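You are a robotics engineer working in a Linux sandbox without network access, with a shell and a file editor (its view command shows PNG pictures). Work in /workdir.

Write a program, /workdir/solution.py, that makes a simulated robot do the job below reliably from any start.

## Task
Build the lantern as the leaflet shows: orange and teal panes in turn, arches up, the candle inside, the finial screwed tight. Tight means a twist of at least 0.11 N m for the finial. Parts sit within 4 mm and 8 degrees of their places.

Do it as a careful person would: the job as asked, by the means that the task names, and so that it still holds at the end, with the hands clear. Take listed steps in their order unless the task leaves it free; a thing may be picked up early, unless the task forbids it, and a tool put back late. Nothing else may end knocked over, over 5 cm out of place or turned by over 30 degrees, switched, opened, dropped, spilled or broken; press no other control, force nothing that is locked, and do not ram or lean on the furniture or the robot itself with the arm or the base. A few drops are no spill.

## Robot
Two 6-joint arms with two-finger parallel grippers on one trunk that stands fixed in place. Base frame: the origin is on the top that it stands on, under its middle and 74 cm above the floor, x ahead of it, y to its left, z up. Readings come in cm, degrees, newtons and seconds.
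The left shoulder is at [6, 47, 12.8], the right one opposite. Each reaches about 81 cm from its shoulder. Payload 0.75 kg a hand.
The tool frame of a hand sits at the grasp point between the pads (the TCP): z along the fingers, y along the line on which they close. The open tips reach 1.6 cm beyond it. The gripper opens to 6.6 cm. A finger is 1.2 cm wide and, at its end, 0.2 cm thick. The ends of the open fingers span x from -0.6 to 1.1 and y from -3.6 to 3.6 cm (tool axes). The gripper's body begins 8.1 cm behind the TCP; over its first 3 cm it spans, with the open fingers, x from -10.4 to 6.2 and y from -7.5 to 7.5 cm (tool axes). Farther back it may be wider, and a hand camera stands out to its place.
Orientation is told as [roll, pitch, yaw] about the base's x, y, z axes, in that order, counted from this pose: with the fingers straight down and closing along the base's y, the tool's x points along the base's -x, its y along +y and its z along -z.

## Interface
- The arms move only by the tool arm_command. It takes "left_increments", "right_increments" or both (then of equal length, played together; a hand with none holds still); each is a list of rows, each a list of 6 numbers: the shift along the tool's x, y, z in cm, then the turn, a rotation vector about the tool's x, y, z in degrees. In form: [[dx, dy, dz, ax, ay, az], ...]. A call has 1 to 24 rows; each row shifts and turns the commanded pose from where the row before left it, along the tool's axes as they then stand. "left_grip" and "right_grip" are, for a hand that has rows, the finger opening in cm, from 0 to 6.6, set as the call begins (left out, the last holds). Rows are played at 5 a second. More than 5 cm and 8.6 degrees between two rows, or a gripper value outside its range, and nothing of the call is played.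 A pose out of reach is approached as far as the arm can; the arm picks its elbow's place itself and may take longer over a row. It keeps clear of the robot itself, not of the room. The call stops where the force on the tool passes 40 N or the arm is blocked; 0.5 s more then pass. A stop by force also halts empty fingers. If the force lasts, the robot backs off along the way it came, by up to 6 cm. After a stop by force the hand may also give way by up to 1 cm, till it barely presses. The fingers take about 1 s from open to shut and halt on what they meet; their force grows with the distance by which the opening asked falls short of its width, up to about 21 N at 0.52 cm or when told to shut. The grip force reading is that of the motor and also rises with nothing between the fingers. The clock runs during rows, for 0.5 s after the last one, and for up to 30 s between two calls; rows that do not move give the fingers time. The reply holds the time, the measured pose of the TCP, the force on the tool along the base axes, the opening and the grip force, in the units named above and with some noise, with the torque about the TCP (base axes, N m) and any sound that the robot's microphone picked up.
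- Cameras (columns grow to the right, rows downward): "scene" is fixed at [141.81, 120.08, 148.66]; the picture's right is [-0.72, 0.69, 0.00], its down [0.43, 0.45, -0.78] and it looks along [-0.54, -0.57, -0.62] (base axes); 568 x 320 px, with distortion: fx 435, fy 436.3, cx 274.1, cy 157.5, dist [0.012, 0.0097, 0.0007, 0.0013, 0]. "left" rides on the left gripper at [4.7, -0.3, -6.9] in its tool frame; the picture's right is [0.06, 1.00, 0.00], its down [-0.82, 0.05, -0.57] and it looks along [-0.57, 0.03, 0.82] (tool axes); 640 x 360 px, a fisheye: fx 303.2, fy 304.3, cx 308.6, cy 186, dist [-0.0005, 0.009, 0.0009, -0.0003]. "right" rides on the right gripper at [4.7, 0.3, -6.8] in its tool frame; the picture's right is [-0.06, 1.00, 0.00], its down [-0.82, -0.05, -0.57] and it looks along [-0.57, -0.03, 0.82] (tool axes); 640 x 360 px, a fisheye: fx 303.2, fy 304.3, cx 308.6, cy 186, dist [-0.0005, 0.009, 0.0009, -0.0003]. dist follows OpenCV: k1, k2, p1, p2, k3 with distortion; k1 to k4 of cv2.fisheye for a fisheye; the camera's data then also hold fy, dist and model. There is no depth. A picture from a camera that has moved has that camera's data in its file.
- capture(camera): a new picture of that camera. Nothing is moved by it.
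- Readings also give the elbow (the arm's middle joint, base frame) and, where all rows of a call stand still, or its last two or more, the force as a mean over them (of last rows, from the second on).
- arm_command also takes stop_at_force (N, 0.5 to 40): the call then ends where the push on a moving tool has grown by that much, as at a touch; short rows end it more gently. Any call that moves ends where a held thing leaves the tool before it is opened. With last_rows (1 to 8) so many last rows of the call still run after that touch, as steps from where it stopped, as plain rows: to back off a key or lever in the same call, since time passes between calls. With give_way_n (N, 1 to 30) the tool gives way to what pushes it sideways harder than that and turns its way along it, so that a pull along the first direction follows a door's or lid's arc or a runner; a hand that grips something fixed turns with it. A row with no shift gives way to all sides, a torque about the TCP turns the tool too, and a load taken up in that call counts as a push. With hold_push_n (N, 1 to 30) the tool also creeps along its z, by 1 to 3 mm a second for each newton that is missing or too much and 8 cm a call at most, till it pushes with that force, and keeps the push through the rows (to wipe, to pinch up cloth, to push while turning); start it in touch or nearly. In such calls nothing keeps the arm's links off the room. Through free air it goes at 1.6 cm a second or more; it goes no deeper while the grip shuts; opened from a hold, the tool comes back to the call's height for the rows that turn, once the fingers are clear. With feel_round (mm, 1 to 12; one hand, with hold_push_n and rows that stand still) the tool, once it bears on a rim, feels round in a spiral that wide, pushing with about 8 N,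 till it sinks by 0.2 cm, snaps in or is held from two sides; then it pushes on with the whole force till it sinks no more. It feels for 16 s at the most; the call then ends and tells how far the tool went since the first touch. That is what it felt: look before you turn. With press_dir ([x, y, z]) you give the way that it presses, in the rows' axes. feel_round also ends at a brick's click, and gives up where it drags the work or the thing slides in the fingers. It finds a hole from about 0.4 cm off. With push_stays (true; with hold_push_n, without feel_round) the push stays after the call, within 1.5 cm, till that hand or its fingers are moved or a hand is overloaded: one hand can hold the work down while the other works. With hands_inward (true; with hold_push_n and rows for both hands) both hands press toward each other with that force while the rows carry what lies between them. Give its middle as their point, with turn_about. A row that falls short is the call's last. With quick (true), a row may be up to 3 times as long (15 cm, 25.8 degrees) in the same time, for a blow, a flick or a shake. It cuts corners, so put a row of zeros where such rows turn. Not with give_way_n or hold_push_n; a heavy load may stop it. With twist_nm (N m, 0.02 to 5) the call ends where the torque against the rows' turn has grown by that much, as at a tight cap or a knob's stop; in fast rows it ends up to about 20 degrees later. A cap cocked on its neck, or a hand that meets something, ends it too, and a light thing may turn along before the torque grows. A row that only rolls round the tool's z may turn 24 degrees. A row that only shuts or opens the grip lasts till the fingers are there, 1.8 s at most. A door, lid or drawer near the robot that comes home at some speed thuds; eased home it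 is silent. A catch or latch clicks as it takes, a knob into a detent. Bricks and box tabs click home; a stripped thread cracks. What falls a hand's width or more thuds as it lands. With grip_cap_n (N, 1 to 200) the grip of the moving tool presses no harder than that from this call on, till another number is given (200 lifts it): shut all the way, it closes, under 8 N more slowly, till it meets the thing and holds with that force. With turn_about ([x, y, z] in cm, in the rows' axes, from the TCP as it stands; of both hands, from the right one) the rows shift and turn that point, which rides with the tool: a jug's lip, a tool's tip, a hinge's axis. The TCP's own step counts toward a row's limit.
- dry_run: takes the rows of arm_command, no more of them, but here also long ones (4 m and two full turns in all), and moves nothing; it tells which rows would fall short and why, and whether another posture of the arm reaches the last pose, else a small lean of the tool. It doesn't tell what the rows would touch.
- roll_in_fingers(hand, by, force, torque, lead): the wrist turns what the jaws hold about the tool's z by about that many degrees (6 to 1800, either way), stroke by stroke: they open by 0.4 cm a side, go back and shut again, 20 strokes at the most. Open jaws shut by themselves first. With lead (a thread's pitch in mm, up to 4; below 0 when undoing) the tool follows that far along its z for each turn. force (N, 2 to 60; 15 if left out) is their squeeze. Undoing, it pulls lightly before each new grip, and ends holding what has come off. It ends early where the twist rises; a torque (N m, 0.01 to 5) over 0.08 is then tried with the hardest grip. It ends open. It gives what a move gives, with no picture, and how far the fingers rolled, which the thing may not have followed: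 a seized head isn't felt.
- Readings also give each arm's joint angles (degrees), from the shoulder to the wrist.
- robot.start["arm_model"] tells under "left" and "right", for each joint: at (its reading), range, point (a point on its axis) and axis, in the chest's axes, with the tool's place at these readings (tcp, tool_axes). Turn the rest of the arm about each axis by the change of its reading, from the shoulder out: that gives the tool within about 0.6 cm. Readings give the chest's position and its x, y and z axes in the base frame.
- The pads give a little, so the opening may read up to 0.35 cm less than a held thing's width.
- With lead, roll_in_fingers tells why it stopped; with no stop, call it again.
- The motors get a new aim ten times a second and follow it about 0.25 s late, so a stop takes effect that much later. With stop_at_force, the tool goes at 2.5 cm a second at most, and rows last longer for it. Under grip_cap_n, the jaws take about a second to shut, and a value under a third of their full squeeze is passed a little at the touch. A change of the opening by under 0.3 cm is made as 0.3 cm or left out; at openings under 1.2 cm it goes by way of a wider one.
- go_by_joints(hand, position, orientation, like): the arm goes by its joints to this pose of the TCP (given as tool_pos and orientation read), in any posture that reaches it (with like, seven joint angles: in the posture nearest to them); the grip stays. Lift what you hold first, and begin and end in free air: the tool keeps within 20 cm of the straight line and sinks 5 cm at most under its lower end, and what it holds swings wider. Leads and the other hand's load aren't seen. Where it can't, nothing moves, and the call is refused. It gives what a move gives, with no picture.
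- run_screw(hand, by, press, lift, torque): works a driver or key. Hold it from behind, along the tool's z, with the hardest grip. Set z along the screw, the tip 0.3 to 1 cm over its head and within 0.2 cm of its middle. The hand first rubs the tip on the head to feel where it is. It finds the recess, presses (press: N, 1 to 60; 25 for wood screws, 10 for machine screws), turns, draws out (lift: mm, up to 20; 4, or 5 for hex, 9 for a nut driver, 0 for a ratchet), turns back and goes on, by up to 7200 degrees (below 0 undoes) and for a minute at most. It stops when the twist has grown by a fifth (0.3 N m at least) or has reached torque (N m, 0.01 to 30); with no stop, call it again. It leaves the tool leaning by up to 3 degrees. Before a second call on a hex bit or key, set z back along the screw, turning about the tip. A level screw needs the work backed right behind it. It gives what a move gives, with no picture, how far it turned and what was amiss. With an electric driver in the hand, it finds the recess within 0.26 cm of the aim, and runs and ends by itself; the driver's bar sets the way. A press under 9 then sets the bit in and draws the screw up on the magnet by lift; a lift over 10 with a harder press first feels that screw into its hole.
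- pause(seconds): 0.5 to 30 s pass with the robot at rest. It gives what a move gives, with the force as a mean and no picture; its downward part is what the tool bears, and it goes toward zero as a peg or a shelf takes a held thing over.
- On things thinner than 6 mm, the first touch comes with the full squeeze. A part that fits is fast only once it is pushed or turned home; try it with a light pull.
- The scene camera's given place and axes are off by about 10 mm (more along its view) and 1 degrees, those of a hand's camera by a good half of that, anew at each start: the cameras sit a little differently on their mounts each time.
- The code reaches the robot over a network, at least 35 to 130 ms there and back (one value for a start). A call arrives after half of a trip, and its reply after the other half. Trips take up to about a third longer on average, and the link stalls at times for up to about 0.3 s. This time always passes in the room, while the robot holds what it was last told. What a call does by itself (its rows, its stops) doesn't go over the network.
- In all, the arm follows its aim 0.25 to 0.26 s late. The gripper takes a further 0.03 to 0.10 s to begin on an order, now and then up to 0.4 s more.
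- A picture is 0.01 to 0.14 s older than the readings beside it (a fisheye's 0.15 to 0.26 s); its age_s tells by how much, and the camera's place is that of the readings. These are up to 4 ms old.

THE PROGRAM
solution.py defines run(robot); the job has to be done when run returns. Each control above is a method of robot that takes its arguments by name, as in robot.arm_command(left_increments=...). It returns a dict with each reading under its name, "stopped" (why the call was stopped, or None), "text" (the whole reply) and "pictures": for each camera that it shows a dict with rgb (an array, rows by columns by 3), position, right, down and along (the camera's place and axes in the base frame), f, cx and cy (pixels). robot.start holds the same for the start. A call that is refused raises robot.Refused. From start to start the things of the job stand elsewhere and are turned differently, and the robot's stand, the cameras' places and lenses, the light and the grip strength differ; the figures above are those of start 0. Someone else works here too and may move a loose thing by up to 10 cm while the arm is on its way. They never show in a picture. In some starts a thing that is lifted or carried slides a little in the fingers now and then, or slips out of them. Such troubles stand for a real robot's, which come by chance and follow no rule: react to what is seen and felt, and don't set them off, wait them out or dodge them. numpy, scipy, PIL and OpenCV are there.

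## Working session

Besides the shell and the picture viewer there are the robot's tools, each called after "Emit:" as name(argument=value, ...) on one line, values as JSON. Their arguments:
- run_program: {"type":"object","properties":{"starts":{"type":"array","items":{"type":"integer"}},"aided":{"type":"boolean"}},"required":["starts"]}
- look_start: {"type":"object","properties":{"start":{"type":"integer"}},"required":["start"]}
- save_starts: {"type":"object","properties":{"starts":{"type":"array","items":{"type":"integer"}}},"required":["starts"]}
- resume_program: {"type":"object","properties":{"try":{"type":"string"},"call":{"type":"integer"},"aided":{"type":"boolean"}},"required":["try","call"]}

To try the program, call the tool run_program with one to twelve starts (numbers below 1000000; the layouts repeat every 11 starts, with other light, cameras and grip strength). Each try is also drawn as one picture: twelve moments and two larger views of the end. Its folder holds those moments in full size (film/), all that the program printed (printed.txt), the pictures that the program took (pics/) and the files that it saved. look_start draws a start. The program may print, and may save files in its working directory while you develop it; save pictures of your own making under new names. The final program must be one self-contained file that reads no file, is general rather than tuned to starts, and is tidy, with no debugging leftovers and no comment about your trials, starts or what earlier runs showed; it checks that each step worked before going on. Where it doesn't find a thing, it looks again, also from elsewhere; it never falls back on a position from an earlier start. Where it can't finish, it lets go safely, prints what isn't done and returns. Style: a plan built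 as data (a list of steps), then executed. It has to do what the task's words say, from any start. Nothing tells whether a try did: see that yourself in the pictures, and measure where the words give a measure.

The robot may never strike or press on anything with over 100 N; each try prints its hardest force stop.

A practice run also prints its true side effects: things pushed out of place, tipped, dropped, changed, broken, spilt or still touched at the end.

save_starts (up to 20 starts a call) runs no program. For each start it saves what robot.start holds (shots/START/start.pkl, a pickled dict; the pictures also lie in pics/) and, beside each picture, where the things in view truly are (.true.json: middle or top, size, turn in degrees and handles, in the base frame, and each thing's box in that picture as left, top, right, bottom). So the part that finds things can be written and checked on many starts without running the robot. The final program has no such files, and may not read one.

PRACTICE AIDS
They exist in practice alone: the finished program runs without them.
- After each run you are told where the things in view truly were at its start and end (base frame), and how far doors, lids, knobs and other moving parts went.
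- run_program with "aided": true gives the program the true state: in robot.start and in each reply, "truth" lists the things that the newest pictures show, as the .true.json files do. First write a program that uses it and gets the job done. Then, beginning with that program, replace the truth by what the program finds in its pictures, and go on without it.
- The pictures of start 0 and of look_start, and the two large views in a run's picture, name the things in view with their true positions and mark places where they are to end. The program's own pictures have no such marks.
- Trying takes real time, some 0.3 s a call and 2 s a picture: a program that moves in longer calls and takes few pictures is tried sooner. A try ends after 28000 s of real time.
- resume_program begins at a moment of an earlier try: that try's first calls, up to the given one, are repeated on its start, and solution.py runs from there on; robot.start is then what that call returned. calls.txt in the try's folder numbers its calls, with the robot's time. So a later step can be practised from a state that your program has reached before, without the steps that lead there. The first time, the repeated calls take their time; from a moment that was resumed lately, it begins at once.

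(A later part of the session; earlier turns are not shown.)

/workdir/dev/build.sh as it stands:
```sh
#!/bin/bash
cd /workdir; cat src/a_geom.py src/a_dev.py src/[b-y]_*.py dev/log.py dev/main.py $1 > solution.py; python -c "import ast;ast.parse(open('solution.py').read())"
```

```bash
cd /workdir && cat src/a_geom.py src/a_dev.py src/b_arm.py
```

```text
import heapq
import re

import cv2
import numpy as np
from scipy.optimize import least_squares
from scipy.spatial import ConvexHull
from scipy.spatial.transform import Rotation

# ----------------------------------------------------------------------------
# Poses: 4 x 4 matrices, centimetres and degrees
# ----------------------------------------------------------------------------


class Trouble(Exception):
    """A step did not work."""


def turn(axis, degrees):
    c, s = np.cos(np.radians(degrees)), np.sin(np.radians(degrees))
    i, j = (axis + 1) % 3, (axis + 2) % 3
    T = np.eye(4)
    T[i, i], T[i, j], T[j, i], T[j, j] = c, -s, s, c
    return T


def shift(x=0.0, y=0.0, z=0.0):
    T = np.eye(4)
    T[:3, 3] = x, y, z
    return T


def upright(x, y, z=0.0, yaw=0.0):
    return shift(x, y, z) @ turn(2, yaw)


DOWN = turn(1, 180)


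def hand_pose(x, y, z, yaw=0.0, pitch=0.0):
    """Fingers down; at yaw 0 the hand's camera looks towards +x."""
    return upright(x, y, z, yaw) @ turn(1, pitch) @ DOWN


def from_vector(v):
    T = shift(*v[:3])
    T[:3, :3] = Rotation.from_rotvec(v[3:], degrees=True).as_matrix()
    return T


def to_vector(T):
    return np.r_[T[:3, 3], Rotation.from_matrix(T[:3, :3]).as_rotvec(degrees=True)]


def inverse(T):
    out = np.eye(4)
    out[:3, :3] = T[:3, :3].T
    out[:3, 3] = -T[:3, :3].T @ T[:3, 3]
    return out


def apply(T, points):
    return np.asarray(points, float) @ T[:3, :3].T + T[:3, 3]


def yaw_of(T):
    return np.degrees(np.arctan2(T[1, 0] - T[0, 1], T[0, 0] + T[1, 1]))


def tilt_of(T):
    return np.degrees(np.arccos(np.clip(T[2, 2], -1, 1)))


def wrap(angle, period=360.0):
    return (angle + period / 2) % period - period / 2


def polar(radius, degrees, z=0.0):
    a = np.radians(degrees)
    return np.stack(np.broadcast_arrays(radius * np.cos(a), radius * np.sin(a), z), -1)


def unit(v):
    return v / (np.linalg.norm(v, axis=-1, keepdims=True) + 1e-12)


def grid(*axes):
    return np.stack(np.meshgrid(*axes, indexing="ij"), -1).reshape(-1, len(axes))


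def span(half, step):
    n = int(round(half / step))
    return np.arange(-n, n + 1) * step


note_why = []
NOTES = []
def note(*words): NOTES.append(' '.join(str(w) for w in words))
def vnote(*words): pass
def vdebug(*a): pass
# ----------------------------------------------------------------------------
# The arms
# ----------------------------------------------------------------------------

UPPER_ARM, FOREARM, WRIST, REACH = (5.96, 30.0), 30.0, 19.97, 59.8
FINGERTIP = shift(0.25, 0.0, 1.6)          # the middle of the fingertips in the tool frame
JOINT_PLAY = np.array([0.12, 0.6, 0.4, 0.2, 0.25, 0.15])   # lag of each joint behind its aim
JOINT_LOW = np.array([-170, -100, 14, -170, -100, -171])
JOINT_HIGH = np.array([170, 68, 174, 170, 123, 171])
LEAST_ROOM, MOST_ROOM = 10.0, 23.0         # for the upper arm to lean out sideways


class Arm:
    """One arm. Poses are those of the fingertips, corrected by the calibration."""

    def __init__(self, robot, side):
        self.robot, self.side = robot, side
        self.sign = 1 if side == "right" else -1
        chest = np.array(robot.start["chest position"])
        self.shoulder = chest + robot.start["arm_model"][side]["point"][1]
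        self.room = LEAST_ROOM
        self.load = None                   # the part in the hand
        self.watching = None               # while it watches the other hand: the lantern's pose as it sees it
        self.errors = np.zeros(15)         # joint offsets, sag, turn of the camera's mount
        self.take(robot.start)
        self.aim = self.q.copy()
        picture = robot.start["pictures"][side]
        eye = shift(*picture["position"])
        eye[:3, :3] = Rotation.from_matrix(np.c_[picture["right"], picture["down"], picture["along"]]).as_matrix()
        self.eye = inverse(self.pose) @ eye   # the camera, seen from the fingertips

    def forward(self, q):
        s = self.sign
        return (shift(*self.shoulder) @ turn(2, s * q[0]) @ turn(1, q[1])
                @ shift(UPPER_ARM[0], 0, UPPER_ARM[1]) @ turn(1, q[2]) @ shift(z=FOREARM)
                @ turn(2, s * q[3]) @ turn(1, q[4]) @ turn(2, s * q[5]) @ shift(z=WRIST))

    def backward(self, T):
        """Joint angles for a tool pose as the motors read it; None if out of reach."""
        w = T[:3, 3] - WRIST * T[:3, 2] - self.shoulder
        a, b, d = np.hypot(*UPPER_ARM), FOREARM, np.linalg.norm(w)
        if not 8 < d < a + b:
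            return None
        bend = np.degrees(np.arctan2(*UPPER_ARM))
        waist = np.degrees(np.arctan2(w[1], w[0]))
        elbow = np.degrees(np.arccos((d * d - a * a - b * b) / (2 * a * b))) + bend
        lift = np.degrees(np.arctan2(np.hypot(w[0], w[1]), w[2])
                          - np.arccos((d * d + a * a - b * b) / (2 * a * d))) - bend
        M = (turn(2, waist) @ turn(1, lift + elbow))[:3, :3].T @ T[:3, :3]
        roll, pitch, spin = np.degrees([np.arctan2(M[1, 2], M[0, 2]), np.arccos(np.clip(M[2, 2], -1, 1)),
                                        np.arctan2(M[2, 1], -M[2, 0])])
        s = self.sign
        return np.array([s * waist, lift, elbow, s * roll, pitch, s * spin])

    def true_joints(self, q, errors):
        upper, fore, hand = np.sin(np.radians([q[1] + 11, q[1] + q[2], q[1] + q[2] + q[4]]))
        sag = errors[6:9] * [(upper + fore) / 2, fore, hand]
        return q + errors[:6] + [0, sag[0], sag[1], 0, sag[2], 0]

    def pose_at(self, q, errors=None):
        e = self.errors if errors is None else errors
        return self.forward(self.true_joints(q, e)) @ FINGERTIP @ from_vector(e[9:])

    def joints_for(self, T):
        """Joint readings that put the fingertips at T; None if out of reach."""
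        true = self.backward(T @ inverse(FINGERTIP @ from_vector(self.errors[9:])))
        if true is None:
            return None
        q = true
        for _ in range(2):
            q = q + true - self.true_joints(q, self.errors)
        return q if np.all(q > JOINT_LOW) and np.all(q < JOINT_HIGH) and self.lean(q) < self.room else None

    @staticmethod
    def lean(q):
        """How far the top of the upper arm stands out sideways behind the shoulder."""
        waist, lift = np.radians(q[:2])
        return -UPPER_ARM[1] * np.sin(lift) * np.sin(waist) + 3.5 * abs(np.cos(waist))

    @property
    def pose(self):
        return self.pose_at(self.q)

    def solids(self, grow):
        """The solids of the fingers and of what they hold."""
        held = moved_solids(self.load.held, self.load.kind.shape.solids) if self.load else []
        return moved_solids(self.pose, finger_shape(self.width).solids + held, grow)

    def take(self, reply):
        """Take in the readings of a reply."""
        T = shift(*reply[self.side + "_tool_pos"])
        T[:3, :3] = Rotation.from_euler("xyz", reply[self.side + "_orientation"], degrees=True).as_matrix()
        told = np.delete(reply[self.side + "_joint angles"], 2)
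        finer = self.backward(T @ DOWN)
        self.q = told if finer is None else told + np.clip(wrap(finer - told), -0.06, 0.06)
        self.width = reply[self.side + "_gripper_width"]
        self.reply = reply

    def row(self, start, end):
        return to_vector(inverse(self.forward(start)) @ self.forward(end)).tolist()

    def play(self, aims, grip=None, **options):
        """Send joint aims as rows, cut to the length that a row may have."""
        rows, last = [], self.aim
        for aim in aims:
            step = self.row(last, aim)
            n = int(max(np.linalg.norm(step[:3]) / 4.5, np.linalg.norm(step[3:]) / 7.8)) + 1
            for q in np.linspace(last, aim, n + 1)[1:]:
                rows.append((self.row(last, q), q))
                last = q
        if grip is not None:
            options[self.side + "_grip"] = float(grip)
        for k in range(0, len(rows), 24):
            part = rows[k:k + 24]
            self.take(self.robot.arm_command(**{self.side + "_increments": [r for r, _ in part]}, **options))
            self.aim = part[-1][1]
            if self.reply["stopped"] or np.abs(self.aim - self.q).max() > 12:
                self.aim = self.q.copy()
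                return False
        return True

    def need(self, T):
        q = self.joints_for(T)
        if q is None:
            raise Trouble("a place is out of the %s arm's reach" % self.side)
        return q

    def follow(self, path, learn=0.0, still=0, **options):
        """Follow a path of joint angles, leading each joint by its lag.

        With learn, that share of the error at the end corrects the aim (in free air only).
        """
        aims, last, lead = [], self.q, np.zeros(6)
        for q in path:
            lead = np.clip(lead + q - last, -JOINT_PLAY, JOINT_PLAY)
            aims.append(q + lead)
            last = q
        done = self.play(aims + aims[-1:] * still, **options)
        if done and learn:
            miss = last - self.q
            small = np.clip(miss, -JOINT_PLAY - 0.3, JOINT_PLAY + 0.3)
            self.aim = self.aim - learn * small - 0.9 * (miss - small)
        return done

    def line(self, T, start=None, pace=3.0, height=None):
        """Joint angles along the straight line to T; with a height, along an arc as near that height as can be."""
        A = self.pose if start is None else start
        first, last = self.q if start is None else self.need(A), self.need(T)
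        way = T[:3, 3] - A[:3, 3]

        def joints_at(share):
            between = first + share * (last - first)
            P, point = self.pose_at(between), A[:3, 3] + share * way
            if height is None:
                P[:3, 3] = point
            else:
                P = self.raised(clear_of_mast(P), max(height, point[2]))
            q = self.joints_for(P)
            return between if q is None else q

        def up_to(a, qa, b, qb):
            if b - a < 0.02 or np.linalg.norm((self.forward(qa) - self.forward(qb))[:3, 3]) < 1.7 * pace:
                return [qb]
            middle = joints_at((a + b) / 2)
            return up_to(a, qa, (a + b) / 2, middle) + up_to((a + b) / 2, middle, b, qb)

        n = int(max(np.linalg.norm(way) / pace, np.abs(last - first)[[0, 3, 4, 5]].max() / (2.2 * pace))) + 1
        shares = (1 - np.cos(np.linspace(0, np.pi, n + 1 + (n > 1)))) / 2
        joints = [first, *map(joints_at, shares[1:-1]), last]
        return [q for stretch in zip(shares, joints, shares[1:], joints[1:]) for q in up_to(*stretch)]

    def raised(self, T, height):
        """The pose T at that height, or as high as the arm gets there."""
        wrist = apply(T, [0, 0, -WRIST - FINGERTIP[2, 3]]) - self.shoulder
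        top = min(height - T[2, 3], np.sqrt(max(REACH ** 2 - wrist[0] ** 2 - wrist[1] ** 2, 0)) - wrist[2])
        for rise in np.arange(top, min(top, 0) - 0.1, -0.5):
            if self.joints_for(shift(z=rise) @ T) is not None:
                return shift(z=rise) @ T
        return T

    def move(self, T, pace=3.0, learn=0.3, **options):
        return self.follow(self.line(T, pace=pace), learn, **options)

    def ascent(self, T, height):
        """The poses from T up to a height; at the end of its reach the arm has to draw in to get there."""
        top = max(T, self.raised(T, height), key=lambda P: P[2, 3])
        inward = (self.shoulder - top[:3, 3]) * [1, 1, 0]
        if top[2, 3] > height - 0.5 or np.linalg.norm(inward) < 40:
            return [T, top]
        inner = self.raised(clear_of_mast(shift(*7 * unit(inward)) @ top), height)
        return [T, top] + [inner] * (self.joints_for(inner) is not None)

    def route(self, T, height, start=None):
        """Straight up to a height, across, and straight down to T."""
        out, back = self.ascent(self.pose if start is None else start, height), self.ascent(T, height)[::-1]
        if len(out) == len(back) == 3 and np.linalg.norm((T - out[0])[:3, 3]) < 7:
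            out, back = out[:2], back[1:]
        stops, path = out + back, []
        for k in range(1, len(stops)):
            if np.abs(stops[k] - stops[k - 1]).max() > 0.05 or k == len(stops) - 1:
                path += self.line(stops[k], stops[k - 1] if path else start, height=height if k == len(out) else None)
        return path

    def travel(self, T, height, **options):
        if not self.follow(self.route(T, height), 0.3, **options):
            raise Trouble("the %s arm was stopped on its way" % self.side)

    def gets_to(self, T, height):
        """Ask the robot whether its own body is in the way of a pose."""
        route = self.route(T, height)
        aims = [self.aim] + route[::-(len(route) // 20 + 1)][::-1]
        rows = [self.row(a, b) for a, b in zip(aims, aims[1:])]
        short = re.search(r"short: row([^(]*)", self.robot.dry_run(**{self.side + "_increments": rows})["text"])
        return not short or str(len(rows)) not in re.findall(r"\d+", short.group(1))

    def settle(self, T, point=(0, 0, 0), across=0.06, along=0.2, tries=8):
        """Move till a point that rides with the hand is where pose T has it."""
        for _ in range(tries):
            self.move(T)
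            miss = apply(self.pose, point) - apply(T, point)
            if np.hypot(*miss[:2]) < across and abs(miss[2]) < along:
                break
        return miss

    def spin(self, angle, pace=7.5, **options):
        """Turn the last joint alone to an angle."""
        goal = self.sign * angle
        steps = np.linspace(self.aim[5], goal, int(abs(goal - self.aim[5]) / pace) + 2)[1:]
        return self.play([np.r_[self.aim[:5], a] for a in steps], **options)

    @property
    def angle(self):
        """The aim of the last joint, counted clockwise as seen from the wrist."""
        return self.sign * self.aim[5]

    @property
    def twist(self):
        """The torque that opposes a clockwise turn of a hand that points down."""
        return self.reply[self.side + "_torque"][2]

    def relax(self):
        """Stop pushing: aim at where the arm stands."""
        self.play([self.q])

    def grip(self, width, **options):
        self.play([self.aim], grip=width, **options)
        return self.width
```

```bash
cd /workdir && cat src/c_shape.py src/d_parts.py src/e_view.py
```

```text
# ----------------------------------------------------------------------------
# Shapes: edges (point and direction) to match, and convex solids that hide edges
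# ----------------------------------------------------------------------------


def segment(a, b, step=0.4, trim=0.15):
    a, b = np.asarray(a, float), np.asarray(b, float)
    length = np.linalg.norm(b - a)
    t = np.linspace(trim / length, 1 - trim / length, max(2, int(length / step)))[:, None]
    return np.hstack([a + t * (b - a), np.tile((b - a) / length, (len(t), 1))])


def arc(radius, z, first=0, last=360, step=0.4):
    n = max(2, int(np.radians(last - first) * radius / step))
    a = first + (last - first) * (np.arange(n) + 0.5) / n
    return np.hstack([polar(radius, a, z), polar(1, a + 90)])


def outline(corners, step=0.4, trim=0.15):
    return np.vstack([segment(a, b, step, trim) for a, b in zip(corners, np.roll(corners, -1, 0))])


def faces(*polygons):
    """The planes (outward normal, distance) of the convex solid around some polygons."""
    planes = ConvexHull(np.vstack(polygons)).equations * [1, 1, 1, -1]
    return planes[np.unique(planes.round(4) + 0.0, axis=0, return_index=True)[1]]


def rectangle(x, y, z):
    return np.array([[x, y, z], [-x, y, z], [-x, -y, z], [x, -y, z]], float)


def hexagon(radius, z):
    return polar(radius, np.arange(6) * 60.0, z)


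def moved_edges(T, edges):
    return np.hstack([apply(T, edges[:, :3]), edges[:, 3:] @ T[:3, :3].T])


def moved_solids(T, solids, grow=0.0):
    out = []
    for planes in solids:
        normals = planes[:, :3] @ T[:3, :3].T
        out.append(np.c_[normals, planes[:, 3] + normals @ T[:3, 3] + grow])
    return out


def hidden(points, eye, solids):
    """Which points one of the solids hides from the eye."""
    out = np.zeros(len(points), bool)
    for planes in solids:
        a = points @ planes[:, :3].T - planes[:, 3]
        b = planes[:, :3] @ eye - planes[:, 3]
        t = a / np.where(np.abs(a - b) < 1e-9, 1e-9, a - b)
        enter = np.where((a > 0) & (b <= 0), t, 0).max(1)
        leave = np.where((a <= 0) & (b > 0), t, 1).min(1)
        out |= (enter < leave) & ~((a > 0) & (b > 0)).any(1)
    return out


class Shape:
    """Sharp edges, cones (for their outlines), prints on faces that look along their +y, and solids."""

    def __init__(self):
        self.lines, self.cones, self.prints, self.solids = np.zeros((0, 6)), [], [], []

    def draw(self, *edges):
        self.lines = np.vstack([self.lines, *edges])
        return self

    def prism(self, lower, upper, step=0.5, rims=(True, True), ribs=True):
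        self.solids.append(faces(lower, upper))
        self.draw(*[outline(np.asarray(p), step) for p, on in zip((lower, upper), rims) if on])
        return self.draw(*[segment(a, b, step, 0.1) for a, b in zip(lower, upper) if ribs])

    def cone(self, r0, z0, r1, z1, step=0.4, rims=(True, True), sides=True):
        around = np.arange(16) * 22.5
        self.solids.append(faces(polar(r0, around, z0), polar(r1, around, z1)))
        if sides:
            self.cones.append((np.eye(4), r0, z0, r1, z1, step))
        return self.draw(*[arc(r, z, step=step) for r, z, on in zip((r0, r1), (z0, z1), rims) if on])

    def add(self, other, T=np.eye(4)):
        self.cones += [(T @ cone[0], *cone[1:]) for cone in other.cones]
        self.prints += [(T @ face, lines) for face, lines in other.prints]
        self.solids += moved_solids(T, other.solids)
        return self.draw(moved_edges(T, other.lines))

    def edges(self, eye):
        """The edges and outlines that the eye (in the shape's frame) can see."""
        parts = [self.lines] + [moved_edges(face, lines) for face, lines in self.prints
                                if unit(apply(inverse(face), eye))[1] > 0.3]
        for T, r0, z0, r1, z1, step in self.cones:
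            e = apply(inverse(T), eye)
            c = (r0 + (r1 - r0) / (z1 - z0) * (e[2] - z0)) / (np.hypot(e[0], e[1]) + 1e-9)
            for side in (-1, 1) if abs(c) < 0.98 else ():
                a = np.degrees(np.arctan2(e[1], e[0]) + side * np.arccos(c))
                parts.append(moved_edges(T, segment(polar(r0, a, z0), polar(r1, a, z1), step, 0.1)))
        edges = np.vstack(parts)
        edges = edges[np.abs(np.sum(unit(edges[:, :3] - eye) * edges[:, 3:], 1)) < 0.992]
        return edges[~hidden(edges[:, :3], eye, moved_solids(np.eye(4), self.solids, -0.04))]


def finger_shape(width):
    """Both fingers, in the frame of the fingertips."""
    def cut(side, depth, thickness):
        back, front, gap = -0.52 - 0.363 * depth, 0.52 + 0.175 * depth, 0.101 * depth
        corners = np.array([[front, gap, -depth], [back, gap, -depth], [back, thickness, -depth], [front, thickness, -depth]])
        return (corners + [0, width / 2, 0]) * [1, side, 1]

    shape = Shape()
    for side in (-1, 1):
        tip, root = cut(side, 0, 0.004), cut(side, 3, 1.525)
        shape.draw(segment(tip[0], tip[1], 0.1, 0.2), segment(tip[3], root[3], 0.25, 0.3),
                   segment(tip[1], root[1], 0.25, 0.3))
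        shape.solids += [faces(tip, cut(side, 8, 4.06)), faces(cut(side, 4.9, 4.6), cut(side, 8, 8.0))]
    return shape


# ----------------------------------------------------------------------------
# The parts of the kit
# ----------------------------------------------------------------------------

SOCKET_RADIUS, SOCKET_TOP = 6.5, 2.6
POST_HEIGHT, PEG, PANE_HEIGHT, COLLAR_TOP = 12.7, 1.8, 10.8, 7.41


def base_shape():
    sixth = Shape().cone(1.35, 0.9, 1.35, SOCKET_TOP, rims=(False, False), sides=False)
    sixth.draw(arc(1.35, SOCKET_TOP, -100, 100, 0.35),
               outline(polar(0.82, np.array([180, 300, 60]), SOCKET_TOP), 0.35, 0.3))
    wall = Shape().prism(rectangle(0.46, 3.25, 0.9), rectangle(0.46, 3.25, SOCKET_TOP), rims=(False, False), ribs=False)
    wall.draw(*[segment([x, -1.8, SOCKET_TOP], [x, 1.8, SOCKET_TOP]) for x in (-0.46, 0.46)])
    shape = Shape().prism(hexagon(9, 0), hexagon(9, 0.6), 0.55)
    for k in range(6):
        shape.add(sixth, turn(2, 60 * k) @ shift(SOCKET_RADIUS))
        shape.add(wall, turn(2, 60 * k + 30) @ shift(SOCKET_RADIUS * np.cos(np.pi / 6)))
    return shape.draw(arc(2.41, 2.27, step=0.5), arc(1.99, 2.27, step=0.5))


def post_shape():
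    third = Shape().draw(arc(0.875, POST_HEIGHT, 16, 104, 0.22), arc(0.88, PEG, 16, 104, 0.15),
                         segment([0.335, -0.2, POST_HEIGHT], [0.335, 0.2, POST_HEIGHT], 0.13, 0.08))
    for y in (-0.2, 0.2):
        third.draw(segment([0.335, y, POST_HEIGHT], [0.875, y, POST_HEIGHT], 0.13, 0.1),
                   segment([0.875, y, PEG], [0.875, y, POST_HEIGHT], 0.7, 0.4))
    shape = Shape().cone(0.88, PEG, 0.88, POST_HEIGHT, 0.5, (False, False))
    shape.prism(*[polar(0.645, np.array([180, 300, 60]), z) for z in (0.1, PEG)], 0.25, (True, False))
    for k in range(3):
        shape.add(third, turn(2, 120 * k))
    return shape


def candle_shape():
    shape = Shape().cone(1.89, 0, 1.89, 5.65, 0.3, (True, False)).cone(1.89, 5.65, 1.73, 5.8, 0.3, (False, True), False)
    return shape.cone(0.13, 5.9, 0.46, 6.62, 0.2, (False, False)).cone(0.46, 6.62, 0.03, 7.8, 0.2, (False, False))


def box_shape(x, y, z, step=0.5):
    return Shape().prism(rectangle(x / 2, y / 2, 0), rectangle(x / 2, y / 2, z), step)


def pane_shape():
    half = np.array([[1.81, 0, 0.84], [1.81, 0, 7.4], [1.55, 0, 8.35], [1.0, 0, 8.98], [0.42, 0, 9.45], [0, 0, 10.1]])
    shape, window = box_shape(5.63, 0.27, PANE_HEIGHT, 0.35), outline(np.vstack([half, half[-2::-1] * [-1, 1, 1]]), 0.3)
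    shape.prints = [(turn(2, side) @ shift(y=0.135), window) for side in (0, 180)]
    return shape


def roof_shape():
    shape = Shape().prism(hexagon(8, 0), hexagon(8.5, 1.43), ribs=False)
    shape.solids.append(faces(hexagon(8.5, 1.43), hexagon(5.31, 2.48)))
    shape.prism(hexagon(5.31, 2.48), hexagon(4.5, 3.97))
    shape.prism(hexagon(4.5, 3.97), hexagon(1.4, 5.67), rims=(False, False))
    return shape.cone(1.5, 5.4, 1.5, COLLAR_TOP, 0.3, (False, True)).cone(0.3, COLLAR_TOP, 0.3, 8.1, 0.2, (False, True))


def finial_shape():
    shape = Shape().cone(1.35, 0, 1.35, 1.35, 0.2).cone(1.35, 1.35, 0.7, 1.68, rims=(False, False), sides=False)
    return shape.cone(0.7, 1.68, 0.965, 2.46, 0.2, (False, False)).cone(0.965, 2.46, 0.07, 3.8, 0.2, (True, False))


BASE, POST, CANDLE, ROOF, FINIAL = base_shape(), post_shape(), candle_shape(), roof_shape(), finial_shape()
MAST_RADIUS = 2.3
MAST = Shape().cone(5.5, 0, 5.5, 3).cone(4, 3, 4, 10).cone(MAST_RADIUS, 10, MAST_RADIUS, 70)
PANE, BLOCK, RACK = pane_shape(), box_shape(9.6, 15, 2.4), box_shape(7, 21.2, 2.1)
BLOCK_SEATS = [shift(x, y, 0.7) for x in (-2.5, 2.5) for y in (-5, 0, 5)]
RACK_SEATS = [shift(0, y, 0.5) for y in np.arange(-9, 10, 3.6)]
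SOCKETS = [turn(2, 60 * k) @ shift(SOCKET_RADIUS, 0, 0.9) for k in range(6)]
SLOTS = [turn(2, 60 * k + 30) @ shift(SOCKET_RADIUS * np.cos(np.pi / 6), 0, SOCKET_TOP) @ turn(2, 90) for k in range(6)]


# ----------------------------------------------------------------------------
# Pictures of the hand cameras, and fitting shapes to them
# ----------------------------------------------------------------------------


def sample(image, uv):
    uv = np.asarray(uv, np.float32)
    flat = uv.reshape(-1, 2)
    padded = np.vstack([flat, np.zeros((-len(flat) % 1024, 2), np.float32)]).reshape(-1, 1024, 2)
    out = cv2.remap(image, padded, None, cv2.INTER_LINEAR, borderMode=cv2.BORDER_REPLICATE)
    return out.reshape((-1,) + image.shape[2:])[:len(flat)].reshape(uv.shape[:-1] + image.shape[2:])


class Fit:
    """A fitted pose, the share of its edges that were found, and how well they pin it."""

    def __init__(self, pose, share, count, information):
        self.pose, self.share, self.count, self.information = pose, share, count, information

    def merit(self):
        return self.share * self.count


class View:
    def __init__(self, picture, arm):
        self.rgb, self.arm, self.q, self.width = picture["rgb"], arm, arm.q.copy(), arm.width
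        self.focal = np.array([picture["f"], picture["fy"]])
        self.centre = np.array([picture["cx"], picture["cy"]])
        self.dist = np.array(picture["dist"], float)
        self.size = np.array(self.rgb.shape[1::-1])
        self.image = cv2.GaussianBlur(12 * np.sqrt(self.rgb.astype(np.float32) + 4), (0, 0), 0.7)
        self.fields = {}
        self.locate()

    def locate(self, correction=np.eye(4)):
        """Place the camera by the arm's calibration."""
        self.hand = correction @ self.arm.pose_at(self.q)
        self.camera = self.hand @ self.arm.eye
        self.eye = self.camera[:3, 3]
        self.fingers = moved_solids(self.hand, finger_shape(self.width).solids, 0.1)

    def project(self, points):
        c = (np.asarray(points, float) - self.eye) @ self.camera[:3, :3]
        r = np.hypot(c[..., 0], c[..., 1]) + 1e-12
        t = np.arctan2(r, c[..., 2])
        bent = t * np.polyval(np.r_[self.dist[::-1], 1], t * t)
        return self.centre + self.focal * c[..., :2] * (bent / r)[..., None]

    def inside(self, uv, border=4):
        return (np.all((uv > border) & (uv < self.size - border), -1)
                & (np.linalg.norm((uv - self.centre) / self.focal, axis=-1) < 1.02))

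    def shows(self, points, blockers=()):
        return self.inside(self.project(points)) & ~hidden(points, self.eye, self.fingers + list(blockers))

    def colours(self, points):
        """The colours at these points, with the table as white."""
        smooth = cv2.GaussianBlur(self.rgb.astype(np.float32), (0, 0), 1.0)
        around = grid(span(20, 1.5), span(20, 1.5), [0.0]) + [*self.eye[:2], 0]
        table = sample(smooth, self.project(around[self.shows(around)])) + 1
        table = table[table.min(1) >= np.median(table.min(1))]
        return sample(smooth, self.project(points)) / np.median(table, 0)

    def visible(self, shape, T, blockers):
        edges = shape.edges(apply(inverse(T), self.eye))
        return edges[self.shows(apply(T, edges[:, :3]), blockers)]

    def crossing(self, edges):
        """Where edges lie in the picture, and the directions along and across them."""
        uv = self.project(edges[:, :3])
        along = unit(self.project(edges[:, :3] + 0.01 * edges[:, 3:]) - uv)
        return uv, along, along[:, ::-1] * [-1, 1]

    def find_edges(self, edges, reach):
        """The nearest clear edge of the picture across each given one, within reach pixels."""
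        uv, along, across = self.crossing(edges)
        s = span(reach + 1, 0.5)
        line = uv[:, None] + s[:, None] * across[:, None]
        profile = sum(sample(self.image, line + k * along[:, None]) for k in (-1, 0, 1)) / 3
        slope = np.linalg.norm(profile[:, 2:] - profile[:, :-2], axis=2) / np.sqrt(3)
        s, middle = s[2:-2], slope[:, 1:-1]
        peaks = (middle >= slope[:, :-2]) & (middle >= slope[:, 2:]) & (middle > 2.0)
        merit = peaks * np.minimum(middle, 10) * np.exp(-(s / reach) ** 2)
        i, k = merit.argmax(1), np.arange(len(edges))
        a, b, c = slope[k, i], slope[k, i + 1], slope[k, i + 2]
        offset = s[i] + np.clip(0.25 * (a - c) / np.minimum(a - 2 * b + c, -1e-6), -0.25, 0.25)
        return uv + offset[:, None] * across, across, merit.max(1) > 0

    def misses(self, T, edges, found, across, ok):
        """How far (pixels) the found edges are from those of the pose T, and how a change of T moves these."""
        points = apply(T, edges[:, :3])
        uv = self.project(points)
        pull = np.stack([np.sum((self.project(points + 0.01 * T[:3, k]) - uv) * across, 1) / 0.01 for k in range(3)], 1)
        return np.sum((found - uv) * across, 1), np.hstack([pull, np.radians(np.cross(edges[:, :3], pull))]), ok

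    def edge_field(self, blur):
        """For each pixel the direction (as a doubled angle) of the edges near it."""
        if blur not in self.fields:
            gx, gy = (cv2.Sobel(self.image, cv2.CV_32F, 1 - k, k, scale=1 / 8) for k in (0, 1))
            xx, yy, xy = (gx * gx).mean(2), (gy * gy).mean(2), (gx * gy).mean(2)
            self.fields[blur] = cv2.GaussianBlur(np.dstack([xx - yy, 2 * xy]) / (xx + yy + 9)[..., None], (0, 0), blur)
        return self.fields[blur]

    def sweep(self, shape, T, offsets, blockers=(), blur=1.5, points=160):
        """Rate many small changes of a pose (rows of 6) by the edges under the shape."""
        edges = self.visible(shape, T, blockers)
        if len(edges) < 8:
            return np.zeros(len(offsets))
        edges = edges[::max(1, len(edges) // points)]
        across = self.crossing(moved_edges(T, edges))[2]
        doubled = np.c_[across[:, 0] ** 2 - across[:, 1] ** 2, 2 * across[:, 0] * across[:, 1]]
        turns = Rotation.from_rotvec(offsets[:, 3:], degrees=True).as_matrix()
        places = edges[:, :3] @ turns.transpose(0, 2, 1) + offsets[:, None, :3]
        return np.sum(sample(self.edge_field(blur), self.project(apply(T, places))) * doubled, 2).mean(1)


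def fit_pose(views, shape, T, sigma, blockers=(), reaches=(5, 3, 2, 2), prior=None):
    """Fit a shape's pose; sigma tells how far (cm, degrees, in its frame) it may be from the prior."""
    prior = T if prior is None else prior
    stiffness = np.diag(1 / np.maximum(np.asarray(sigma, float), 1e-4) ** 2)
    for reach in reaches:
        shown = [(view, view.visible(shape, T, blockers)) for view in views]
        matches = [(view, edges, *view.find_edges(moved_edges(T, edges), reach)) for view, edges in shown if len(edges) >= 8]
        if not matches:
            return Fit(prior, 0.0, 0, np.zeros((6, 6)))
        for _ in range(3):
            miss, J, ok = map(np.concatenate, zip(*[view.misses(T, *match) for view, *match in matches]))
            weight = ok / (1 + (miss / (0.25 * reach)) ** 2) / (0.5 * reach) ** 2
            information = J.T @ (J * weight[:, None])
            away = to_vector(inverse(prior) @ T)
            T = T @ from_vector(np.linalg.solve(information + stiffness, J.T @ (weight * miss) - stiffness @ away))
    good = ok & (np.abs(miss) < 0.9)
    return Fit(T, good.mean(), int(good.sum()), information)


def search_pose(views, shape, T, offsets, sigma, blockers=(), blur=1.5, keep=2):
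    """Sweep, then fit from the best few places."""
    rating, fits = sum(view.sweep(shape, T, offsets, blockers, blur) for view in views), []
    steps = np.array([np.diff(np.unique(c)).min() if np.ptp(c) else 1 for c in offsets.T])
    for _ in range(min(keep, len(offsets))):
        best = offsets[rating.argmax()]
        fits.append(fit_pose(views, shape, T @ from_vector(best), sigma, blockers))
        rating[np.all(np.abs(offsets - best) < 2.5 * steps, 1)] = -np.inf
    return max(fits, key=Fit.merit)


def changes(x=(0, 1), y=(0, 1), z=(0, 1), roll=(0, 1), pitch=(0, 1), yaw=(0, 1)):
    """All combinations of changes of a pose, each given as (half range, step)."""
    return grid(*[span(*r) for r in (x, y, z, roll, pitch, yaw)])
```

```bash
cd /workdir && cat src/f_calib.py src/g_things.py src/g_tz_find.py dev/log.py dev/main.py
```

```text
# ----------------------------------------------------------------------------
# Calibration: the camera against the fingertips, and the joints against the lantern's base
# ----------------------------------------------------------------------------


def calibrate_eye(arm, views):
    """Find the fingertips in the pictures, and so the camera's place on the hand."""
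    offsets = changes((1.0, 0.07), (1.0, 0.07), (1.8, 0.12))
    offsets[:, :3] = offsets[:, :3] @ arm.eye[:3, :3].T
    found = []
    for view in views:
        shape, view.fingers = finger_shape(view.width), []
        shape.solids = []
        start = np.median(found, 0) if found else offsets[view.sweep(shape, view.hand, offsets).argmax()]
        fit = fit_pose([view], shape, view.hand @ from_vector(start), [1, 1, 1, 0.8, 0.8, 0.8], reaches=(4, 3, 2, 2))
        if fit.share > 0.85:
            found.append(to_vector(inverse(view.hand) @ fit.pose))
    if found:
        arm.eye = inverse(from_vector(np.median(found, 0))) @ arm.eye
    for view in views:
        view.locate()
    return found


ERROR_SIGMA = np.r_[[1.5] * 6, [0.7] * 3, [0.15] * 3, [0.6] * 3]


def calibrate_joints(series):
    """Fit the arms' errors to series of sightings (view, fit) in each of which the base stood still.

    Gives the pose of the base in the last series.
    """
    series = [sightings for sightings in series if sightings]
    arms = list({view.arm.side: view.arm for sightings in series for view, _ in sightings}.values())
    places, terms = [level(sightings[0][1].pose) for sightings in series], []
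    for k, sightings in enumerate(series):
        for view, fit in sightings:
            spread = np.linalg.inv(fit.information + 1e-4 * np.eye(6)) + np.diag([0.06] * 3 + [0.15] * 3) ** 2
            terms.append((view, k, inverse(view.hand) @ fit.pose, np.linalg.cholesky(np.linalg.inv(spread)).T))

    def unpack(x):
        errors = {arm.side: x[15 * k:15 * k + 15] for k, arm in enumerate(arms)}
        moves = x[15 * len(arms):].reshape(-1, 3)
        return errors, [place @ upright(m[0], m[1], 0, m[2]) for place, m in zip(places, moves)]

    def misses(x):
        errors, poses = unpack(x)
        out = [e / ERROR_SIGMA for e in errors.values()]
        for view, k, seen, weight in terms:
            miss = to_vector(inverse(view.arm.pose_at(view.q, errors[view.arm.side]) @ seen) @ poses[k])
            miss[5] = wrap(miss[5], 60)
            out.append(weight @ miss)
        return np.concatenate(out)

    x = least_squares(misses, np.zeros(15 * len(arms) + 3 * len(places)), max_nfev=6).x
    result = least_squares(misses, x, loss="soft_l1", f_scale=2.0, max_nfev=10)
    note("  calibration", len(terms), round(result.cost))
    errors, poses = unpack(result.x)
    for arm in arms:
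        arm.errors = errors[arm.side]
    return poses[-1]
# ----------------------------------------------------------------------------
# The things on the table, and how a hand keeps clear of them
# ----------------------------------------------------------------------------


class Thing:
    """A thing that stands on the table, with the parts that stand in it."""

    def __init__(self, name, body, symmetry, parts=(), pose=None):
        self.name, self.body, self.symmetry, self.pose = name, body, symmetry, pose
        self.parts = dict(parts)           # key: (shape, seat)

    def shape(self):
        whole = Shape().add(self.body)
        for shape, seat in self.parts.values():
            whole.add(shape, seat)
        return whole

    def pose_of(self, key):
        """The pose of one of its parts, or its own."""
        return self.pose if key is None else self.pose @ self.parts[key][1]

    def remove(self, key):
        if key is None:
            self.pose = None
        else:
            del self.parts[key]

    def top(self):
        return self.shape().lines[:, 2].max()

    def solids(self, grow=0.0, body=True, without=()):
        own = [(self.body, np.eye(4))] * body + [part for key, part in self.parts.items() if key not in without]
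        return [] if self.pose is None else [s for shape, seat in own
                                             for s in moved_solids(self.pose @ seat, shape.solids, grow)]


def hand_points(width):
    """Points on the outside of the fingers and on the underside of the gripper's body."""
    depth = np.arange(0.0, 9.7, 1.2)
    across = width / 2 + 0.2 + 0.51 * depth + 2.0 * (depth > 4.6)
    fingers = [np.c_[x * (0.55 + 0.36 * depth), y * np.minimum(across, 7.5), -depth] for x in (-1, 0, 1) for y in (-1, 1)]
    body = grid(np.linspace(-10.6, 6, 9), np.linspace(-7.5, 7.5, 9), [-9.7])
    return np.vstack(fingers + [body[(np.abs(body[:, 0]) < 3) | (np.abs(body[:, 1]) < 4)]])


class Obstacles:
    def __init__(self, solids):
        self.planes = np.vstack(solids)
        self.starts = np.cumsum([0] + [len(s) for s in solids[:-1]])

    def gaps(self, points):
        """How far each point is from the nearest solid."""
        return np.concatenate([np.maximum.reduceat(some @ self.planes[:, :3].T - self.planes[:, 3], self.starts, 1).min(1)
                               for some in np.array_split(points, len(points) // 500 + 1)])


HAND_HULL = faces(hand_points(6.6), hand_points(6.6) - [0, 0, 8])


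def clear_of_mast(T):
    """The hand's pose T, shifted away from the mast if it comes too near."""
    hand, axis = Obstacles([HAND_HULL]), grid([0.0], [0.0], np.arange(10, 50, 2))
    while hand.gaps(apply(inverse(T), axis)).min() < MAST_RADIUS + 1.5:
        T = shift(*0.3 * unit(T[:2, 3])) @ T
    return T


def level(T):
    return upright(T[0, 3], T[1, 3], 0, yaw_of(T))


def awkwardness(arm, T, heights, points, obstacles):
    """How unfit the pose T is for the arm, when the hand has to rise from it by these heights."""
    cost = 0.0
    for height in heights:
        q = arm.joints_for(shift(z=height) @ T)
        if q is None or arm.lean(q) > arm.room - 0.7 or q[2] < 24 or q[4] > JOINT_HIGH[4] - 6:
            return np.inf
        cost = max(cost, (q[5] / 110) ** 2 + (max(abs(q[5]) - 150, 0) / 6) ** 2 + (max(50 - q[2], 0) / 12) ** 2)
    gaps = np.min([obstacles.gaps(apply(T, points) + [0, 0, height]) for height in (0, 2, 4)], 0)
    return cost + 4 * np.sum(np.sort(np.maximum(1.2 - gaps, 0))[-3:] ** 2) + 40 * (gaps.min() < 0)


# ----------------------------------------------------------------------------
# Finding things on the table
# ----------------------------------------------------------------------------

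CELL = 0.4


def colour_chart(views, points):
    """How surely every view that shows a point sees something coloured there (0 to 1)."""
    chart = np.full(len(points), np.nan)
    for view in views:
        seen = view.shows(points, MAST.solids) & (unit(view.eye - points)[:, 2] > 0.6)
        if seen.any():
            c = view.colours(points[seen])
            chart[seen] = np.fmin(chart[seen], np.clip((np.ptp(c, axis=1) / (c.max(1) + 0.1) - 0.1) / 0.12, 0, 1))
    return np.nan_to_num(chart, nan=0.4)


def peaks(rating, apart, count):
    """The indices of the best cells of a chart that lie some cells apart."""
    rating, out = rating.copy(), []
    for _ in range(count):
        i, j = np.unravel_index(rating.argmax(), rating.shape)
        out.append((i, j))
        rating[max(i - apart, 0):i + apart + 1, max(j - apart, 0):j + apart + 1] = -np.inf
    return out


def by_colour(views, shape, symmetry, xs, ys, free):
    """Likely poses of a coloured thing, from its footprint."""
    chart = colour_chart(views, grid(xs, ys, [0.5])).reshape(len(xs), len(ys)).astype(np.float32)
    cells = span(np.hypot(*shape.lines[:, :2].T).max() + 2.5, CELL)
    yaws, ratings = np.arange(0, max(symmetry, 1), 4.0), []
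    for yaw in yaws:
        gaps = Obstacles(moved_solids(turn(2, yaw), shape.solids)).gaps(grid(cells, cells, [0.15]))
        inner, rim = gaps < 0, (gaps > 0.5) & (gaps < 2)
        mask = (inner / inner.sum() - 0.8 * rim / rim.sum()).reshape(len(cells), -1).astype(np.float32)
        ratings.append(cv2.filter2D(chart, -1, mask, borderType=cv2.BORDER_REPLICATE))
    best, rating = np.argmax(ratings, 0), np.where(free, np.max(ratings, 0), -1)
    return [upright(xs[i], ys[j], 0, yaws[best[i, j]]) for i, j in peaks(rating, 5, 5)
            if rating[i, j] > max(0.3, rating.max() - 0.25)]


def by_outline(views, shape, xs, ys, free, blockers):
    """Likely places of a small round thing, from its outline in each view."""
    ratings = np.zeros((len(views), *free.shape))
    for i, j in grid(np.arange(0, len(xs), 12), np.arange(0, len(ys), 12)):
        tile = np.s_[i:i + 12, j:j + 12]
        places = grid(xs[tile[0]], ys[tile[1]], [0.0])
        middle = places.mean(0)
        for view, rating in zip(views, ratings) if free[tile].any() else ():
            seen = view.shows(places + [0, 0, 2], blockers) & (unit(view.eye - places)[:, 2] > 0.6)
            if seen.mean() > 0.3:
                found = view.sweep(shape, shift(*middle), np.c_[places - middle, 0 * places], blur=1.5, points=60)
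                rating[tile] = (seen * found).reshape(rating[tile].shape)
    rating = np.linalg.norm([cv2.dilate(r, np.ones((5, 5))) + 0.1 * r for r in ratings], 4, axis=0)
    return [upright(xs[i], ys[j]) for i, j in peaks(np.where(free, rating, -1), 6, 5)]


def confirm(views, shape, T, symmetry, blockers):
    """Fit a guess in the views that show it best. Gives the share of edges found, and the sightings."""
    def worth(view):
        return len(view.visible(shape, T, blockers)) / np.linalg.norm(view.eye - T[:3, 3])

    ranked = sorted(views, key=worth, reverse=True)[:3]
    offsets = changes((1.5, 0.25), (1.5, 0.25), yaw=(8 * bool(symmetry), 2))
    sigma = [1, 1, 0.3, 0.7, 0.7, 3 if symmetry else 0]
    fits = [(view, search_pose([view], shape, T, offsets, sigma, blockers, 2.0))
            for view in ranked if worth(view) > 0.5 * worth(ranked[0])]
    return (np.mean([fit.share for _, fit in fits]) if fits else 0.0), fits


def find(thing, views, low, high, others):
    """Search a stretch of the table for a thing. Gives the share of its edges found, and the sightings."""
    xs, ys = (np.arange(a, b, CELL) for a, b in zip(low, high))
    free = (Obstacles(others).gaps(grid(xs, ys, [0.5])) > 1).reshape(len(xs), len(ys))
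    if thing.symmetry:
        guesses = by_colour(views, thing.body, min(thing.symmetry, 180), xs, ys, free)
        guesses += [T @ turn(2, 180) for T in guesses if thing.symmetry > 180]
    else:
        guesses = by_outline(views, thing.body, xs, ys, free, others)
    results = [confirm(views, thing.shape(), T, thing.symmetry, others) for T in guesses]
    vnote("  find", thing.name, [(round(float(s), 2), T[:2, 3].round(1).tolist()) for (s, _), T in zip(results, guesses)])
    return max(results, key=lambda r: r[0], default=(0.0, []))


def room_beside(arm, views):
    """How far the upper arm may lean out: a wall may stand where the table ends."""
    ends, out = [], np.arange(48, 72, 0.25)
    for view in views:
        lines = np.stack([grid([x], -arm.sign * out, [0.0]) for x in np.arange(18, 33)])
        lines = lines[[view.shows(line[:64]).all() for line in lines]]
        if len(lines) >= 5:
            c = np.log(view.colours(lines) + 0.05)
            step = np.median(np.linalg.norm(c[:, 4:] - c[:, :-4], axis=2), 0)
            if step.max() > 0.2:
                ends.append(out[2:-2][np.argmax(step > max(0.2, 0.4 * step.max()))])
    if -arm.sign * arm.robot.start["pictures"]["scene"]["position"][1] > abs(arm.shoulder[1]) + MOST_ROOM:
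        return MOST_ROOM                   # the scene camera looks in from that side
    return np.clip(np.median(ends) - abs(arm.shoulder[1]) - 0.5, LEAST_ROOM, 15.0) if ends else LEAST_ROOM


def tints(views, rack):
    """How much more teal than orange each pane in the rack looks."""
    seen = {key: [] for key in rack.parts}
    glass = grid(span(1.5, 0.3), [0.0], np.arange(2, 9, 0.4))
    for view in views:
        fit = search_pose([view], rack.shape(), rack.pose, changes((2, 0.25), (2, 0.25)), [1, 1, 0.5, 1, 1, 2], blur=2.0)
        placed = Thing(rack.name, rack.body, rack.symmetry, rack.parts, fit.pose)
        for key, (_, seat) in rack.parts.items() if fit.share > 0.55 else ():
            points = apply(fit.pose @ seat, glass)
            facing = np.abs(unit(view.eye - points) @ fit.pose[:3, 1]) > 0.2
            points = points[facing & view.shows(points, placed.solids(0.1, without=[key]))]
            if len(points):
                c = view.colours(points)
                seen[key] += list((c[:, 2] - c[:, 0]) / (c.sum(1) + 0.05))
    return {key: np.percentile(values, 70) for key, values in seen.items() if len(values) > 20}


# ---- development harness ----
import pickle, copy, traceback, time
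np.set_printoptions(suppress=True, precision=2, linewidth=170)
LOG = dict(calls=[], views=[], states=[])
class Proxy:
    def __init__(s, robot, first=0): s._r, s.n, s.last = robot, first, robot.start; s.start, s.Refused = robot.start, robot.Refused
    def __getattr__(s, name):
        def call(**kw):
            r = getattr(s._r, name)(**kw); s.n += 1
            LOG['calls'].append((s.n, name, kw, {k: v for k, v in r.items() if k != 'pictures'}))
            s.last = r
            if r.get('stopped'): note('  STOPPED', r['stopped'])
            odd = [l for l in r['text'].split('\n') if l and not l.startswith(('left_', 'right_', 'time', 'chest', 'truth', 'left joints', 'right joints'))]
            if odd and name != 'capture': LOG.setdefault('odd', []).append((s.n, odd))
            return r
        return call
_init, _fit = View.__init__, fit_pose
def _init2(self, picture, arm):
    _init(self, picture, arm)
    self.rec = dict(n=getattr(arm.robot, 'n', 0), side=arm.side, q=self.q, width=self.width, errors=arm.errors.copy(), eye=arm.eye.copy(), fits=[], shoulder=arm.shoulder,
                    pic={k: v for k, v in picture.items() if k != 'rgb'}, truth=getattr(arm.robot, 'last', {}).get('truth'))
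    self.rec['load'] = arm.load and (arm.load.kind.name, arm.load.held.copy())
    LOG['views'].append(self.rec)
def fit_pose(views, shape, T, *a, **k):
    f = _fit(views, shape, T, *a, **k)
    name = [n for n, s in globals().items() if s is shape]
    for v in views: v.rec['fits'].append((name[0] if name else None, inverse(v.camera) @ f.pose, f.share, f.count))
    return f
View.__init__ = _init2
def dump(): pickle.dump(LOG, open('log.pkl', 'wb')); open('notes.txt', 'w').write('\n'.join(NOTES) + '\n')
def note(*words): NOTES.append(('%d' % CUR[0].n) + ' '.join(str(w) for w in words))
CUR = []
vnote = note
def vdebug(view, shape, T, fit, blockers):
    view.rec['debug'] = dict(hand=view.hand, shape=dict(shape.__dict__), T=T, pose=fit.pose, share=fit.share, blockers=[b.astype(np.float32) for b in blockers], lantern=(CUR[1].base.pose, {k: ([n for n, g in globals().items() if g is s][0], t) for k, (s, t) in CUR[1].base.parts.items()}))
def _plain(o, memo):
    if isinstance(o, (Arm, Thing, Builder)):
        if id(o) not in memo:
            memo[id(o)] = d = {'__cls': type(o).__name__}; d.update({k: _plain(v, memo) for k, v in o.__dict__.items()})
        return memo[id(o)]
    if isinstance(o, Proxy): return '__robot'
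    if isinstance(o, (Shape, Kind)): return '__g' + [n for n, g in globals().items() if g is o][0]
    if isinstance(o, (list, tuple)): return type(o)(_plain(x, memo) for x in o)
    if isinstance(o, dict): return {k: _plain(v, memo) for k, v in o.items() if k != 'pictures'}
    if isinstance(o, View): return None
    return o
def _rich(o, memo, robot):
    if isinstance(o, dict) and '__cls' in o:
        if id(o) not in memo:
            c = globals()[o['__cls']]; memo[id(o)] = x = c.__new__(c); x.__dict__.update({k: _rich(v, memo, robot) for k, v in o.items() if k != '__cls'})
        return memo[id(o)]
    if isinstance(o, str) and o == '__robot': return robot
    if isinstance(o, str) and o.startswith('__g'): return globals()[o[3:]]
    if isinstance(o, (list, tuple)): return type(o)(_rich(x, memo, robot) for x in o)
    if isinstance(o, dict): return {k: _rich(v, memo, robot) for k, v in o.items()}
    return o
def save(b, tag):
    LOG['states'].append((b.robot.n, tag, pickle.dumps(_plain(b, {})))); NOTES.append('== state %d %s t=%.0f' % (b.robot.n, tag, max(a.reply['time'] for a in b.arms)))
def restore(robot, run, n, start='*'):
    import glob
    S = pickle.load(open(glob.glob('/workdir/runs/%03d_start%s/log.pkl' % (run, start))[0], 'rb'))['states']; robot.n = n
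    return _rich(pickle.loads([s for s in S if s[0] == n][-1][2]), {}, robot)
def truth(b, name, near=99):
    return [(t['centre'], t['yaw'], t['tilt'], t['foot_top_z']) for t in b.robot.last.get('truth', []) if name in t['name'] and abs(t['centre'][1]) < near]
def extra(arm): return [l for l in arm.reply['text'].split('\n') if not l.startswith(('left_', 'right_', 'time', 'chest', 'left joints', 'right joints'))]
def run(robot):
    robot = Proxy(robot); CUR[:] = [robot]; LOG['start'] = dict(robot.start, pictures={k: {a: c for a, c in p.items() if a != 'rgb'} for k, p in robot.start['pictures'].items()})
    try: main(robot)
    except Exception: note(traceback.format_exc()); print([n for n in NOTES if '--' in n[:6]][-1:], traceback.format_exc()[-260:])
    finally: dump()
def main(robot):
    b = Builder(robot); go_on(b, 0)
def go_on(b, first):
    CUR[1:] = [b]
    for k, (name, step, args) in list(enumerate(PLAN))[first:]:
        note('--', name); step(b, *args); b.step = k; save(b, name)
    print('DONE')
```

```bash
cd /workdir && dev/build.sh && wc -l solution.py && ls runs | tail -8 && df -h /workdir | tail -1 && free -m
```

```text
1677 solution.py
034_start227
034_start228
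034_start229
034_start230
035_start221
035_start225
035_start226
035_start229
/dev/vda        252G  2.5G   79G   3% /
               total        used        free      shared  buff/cache   available
Mem:            3984         340        3486          13         381        3644
Swap:              0           0           0
```

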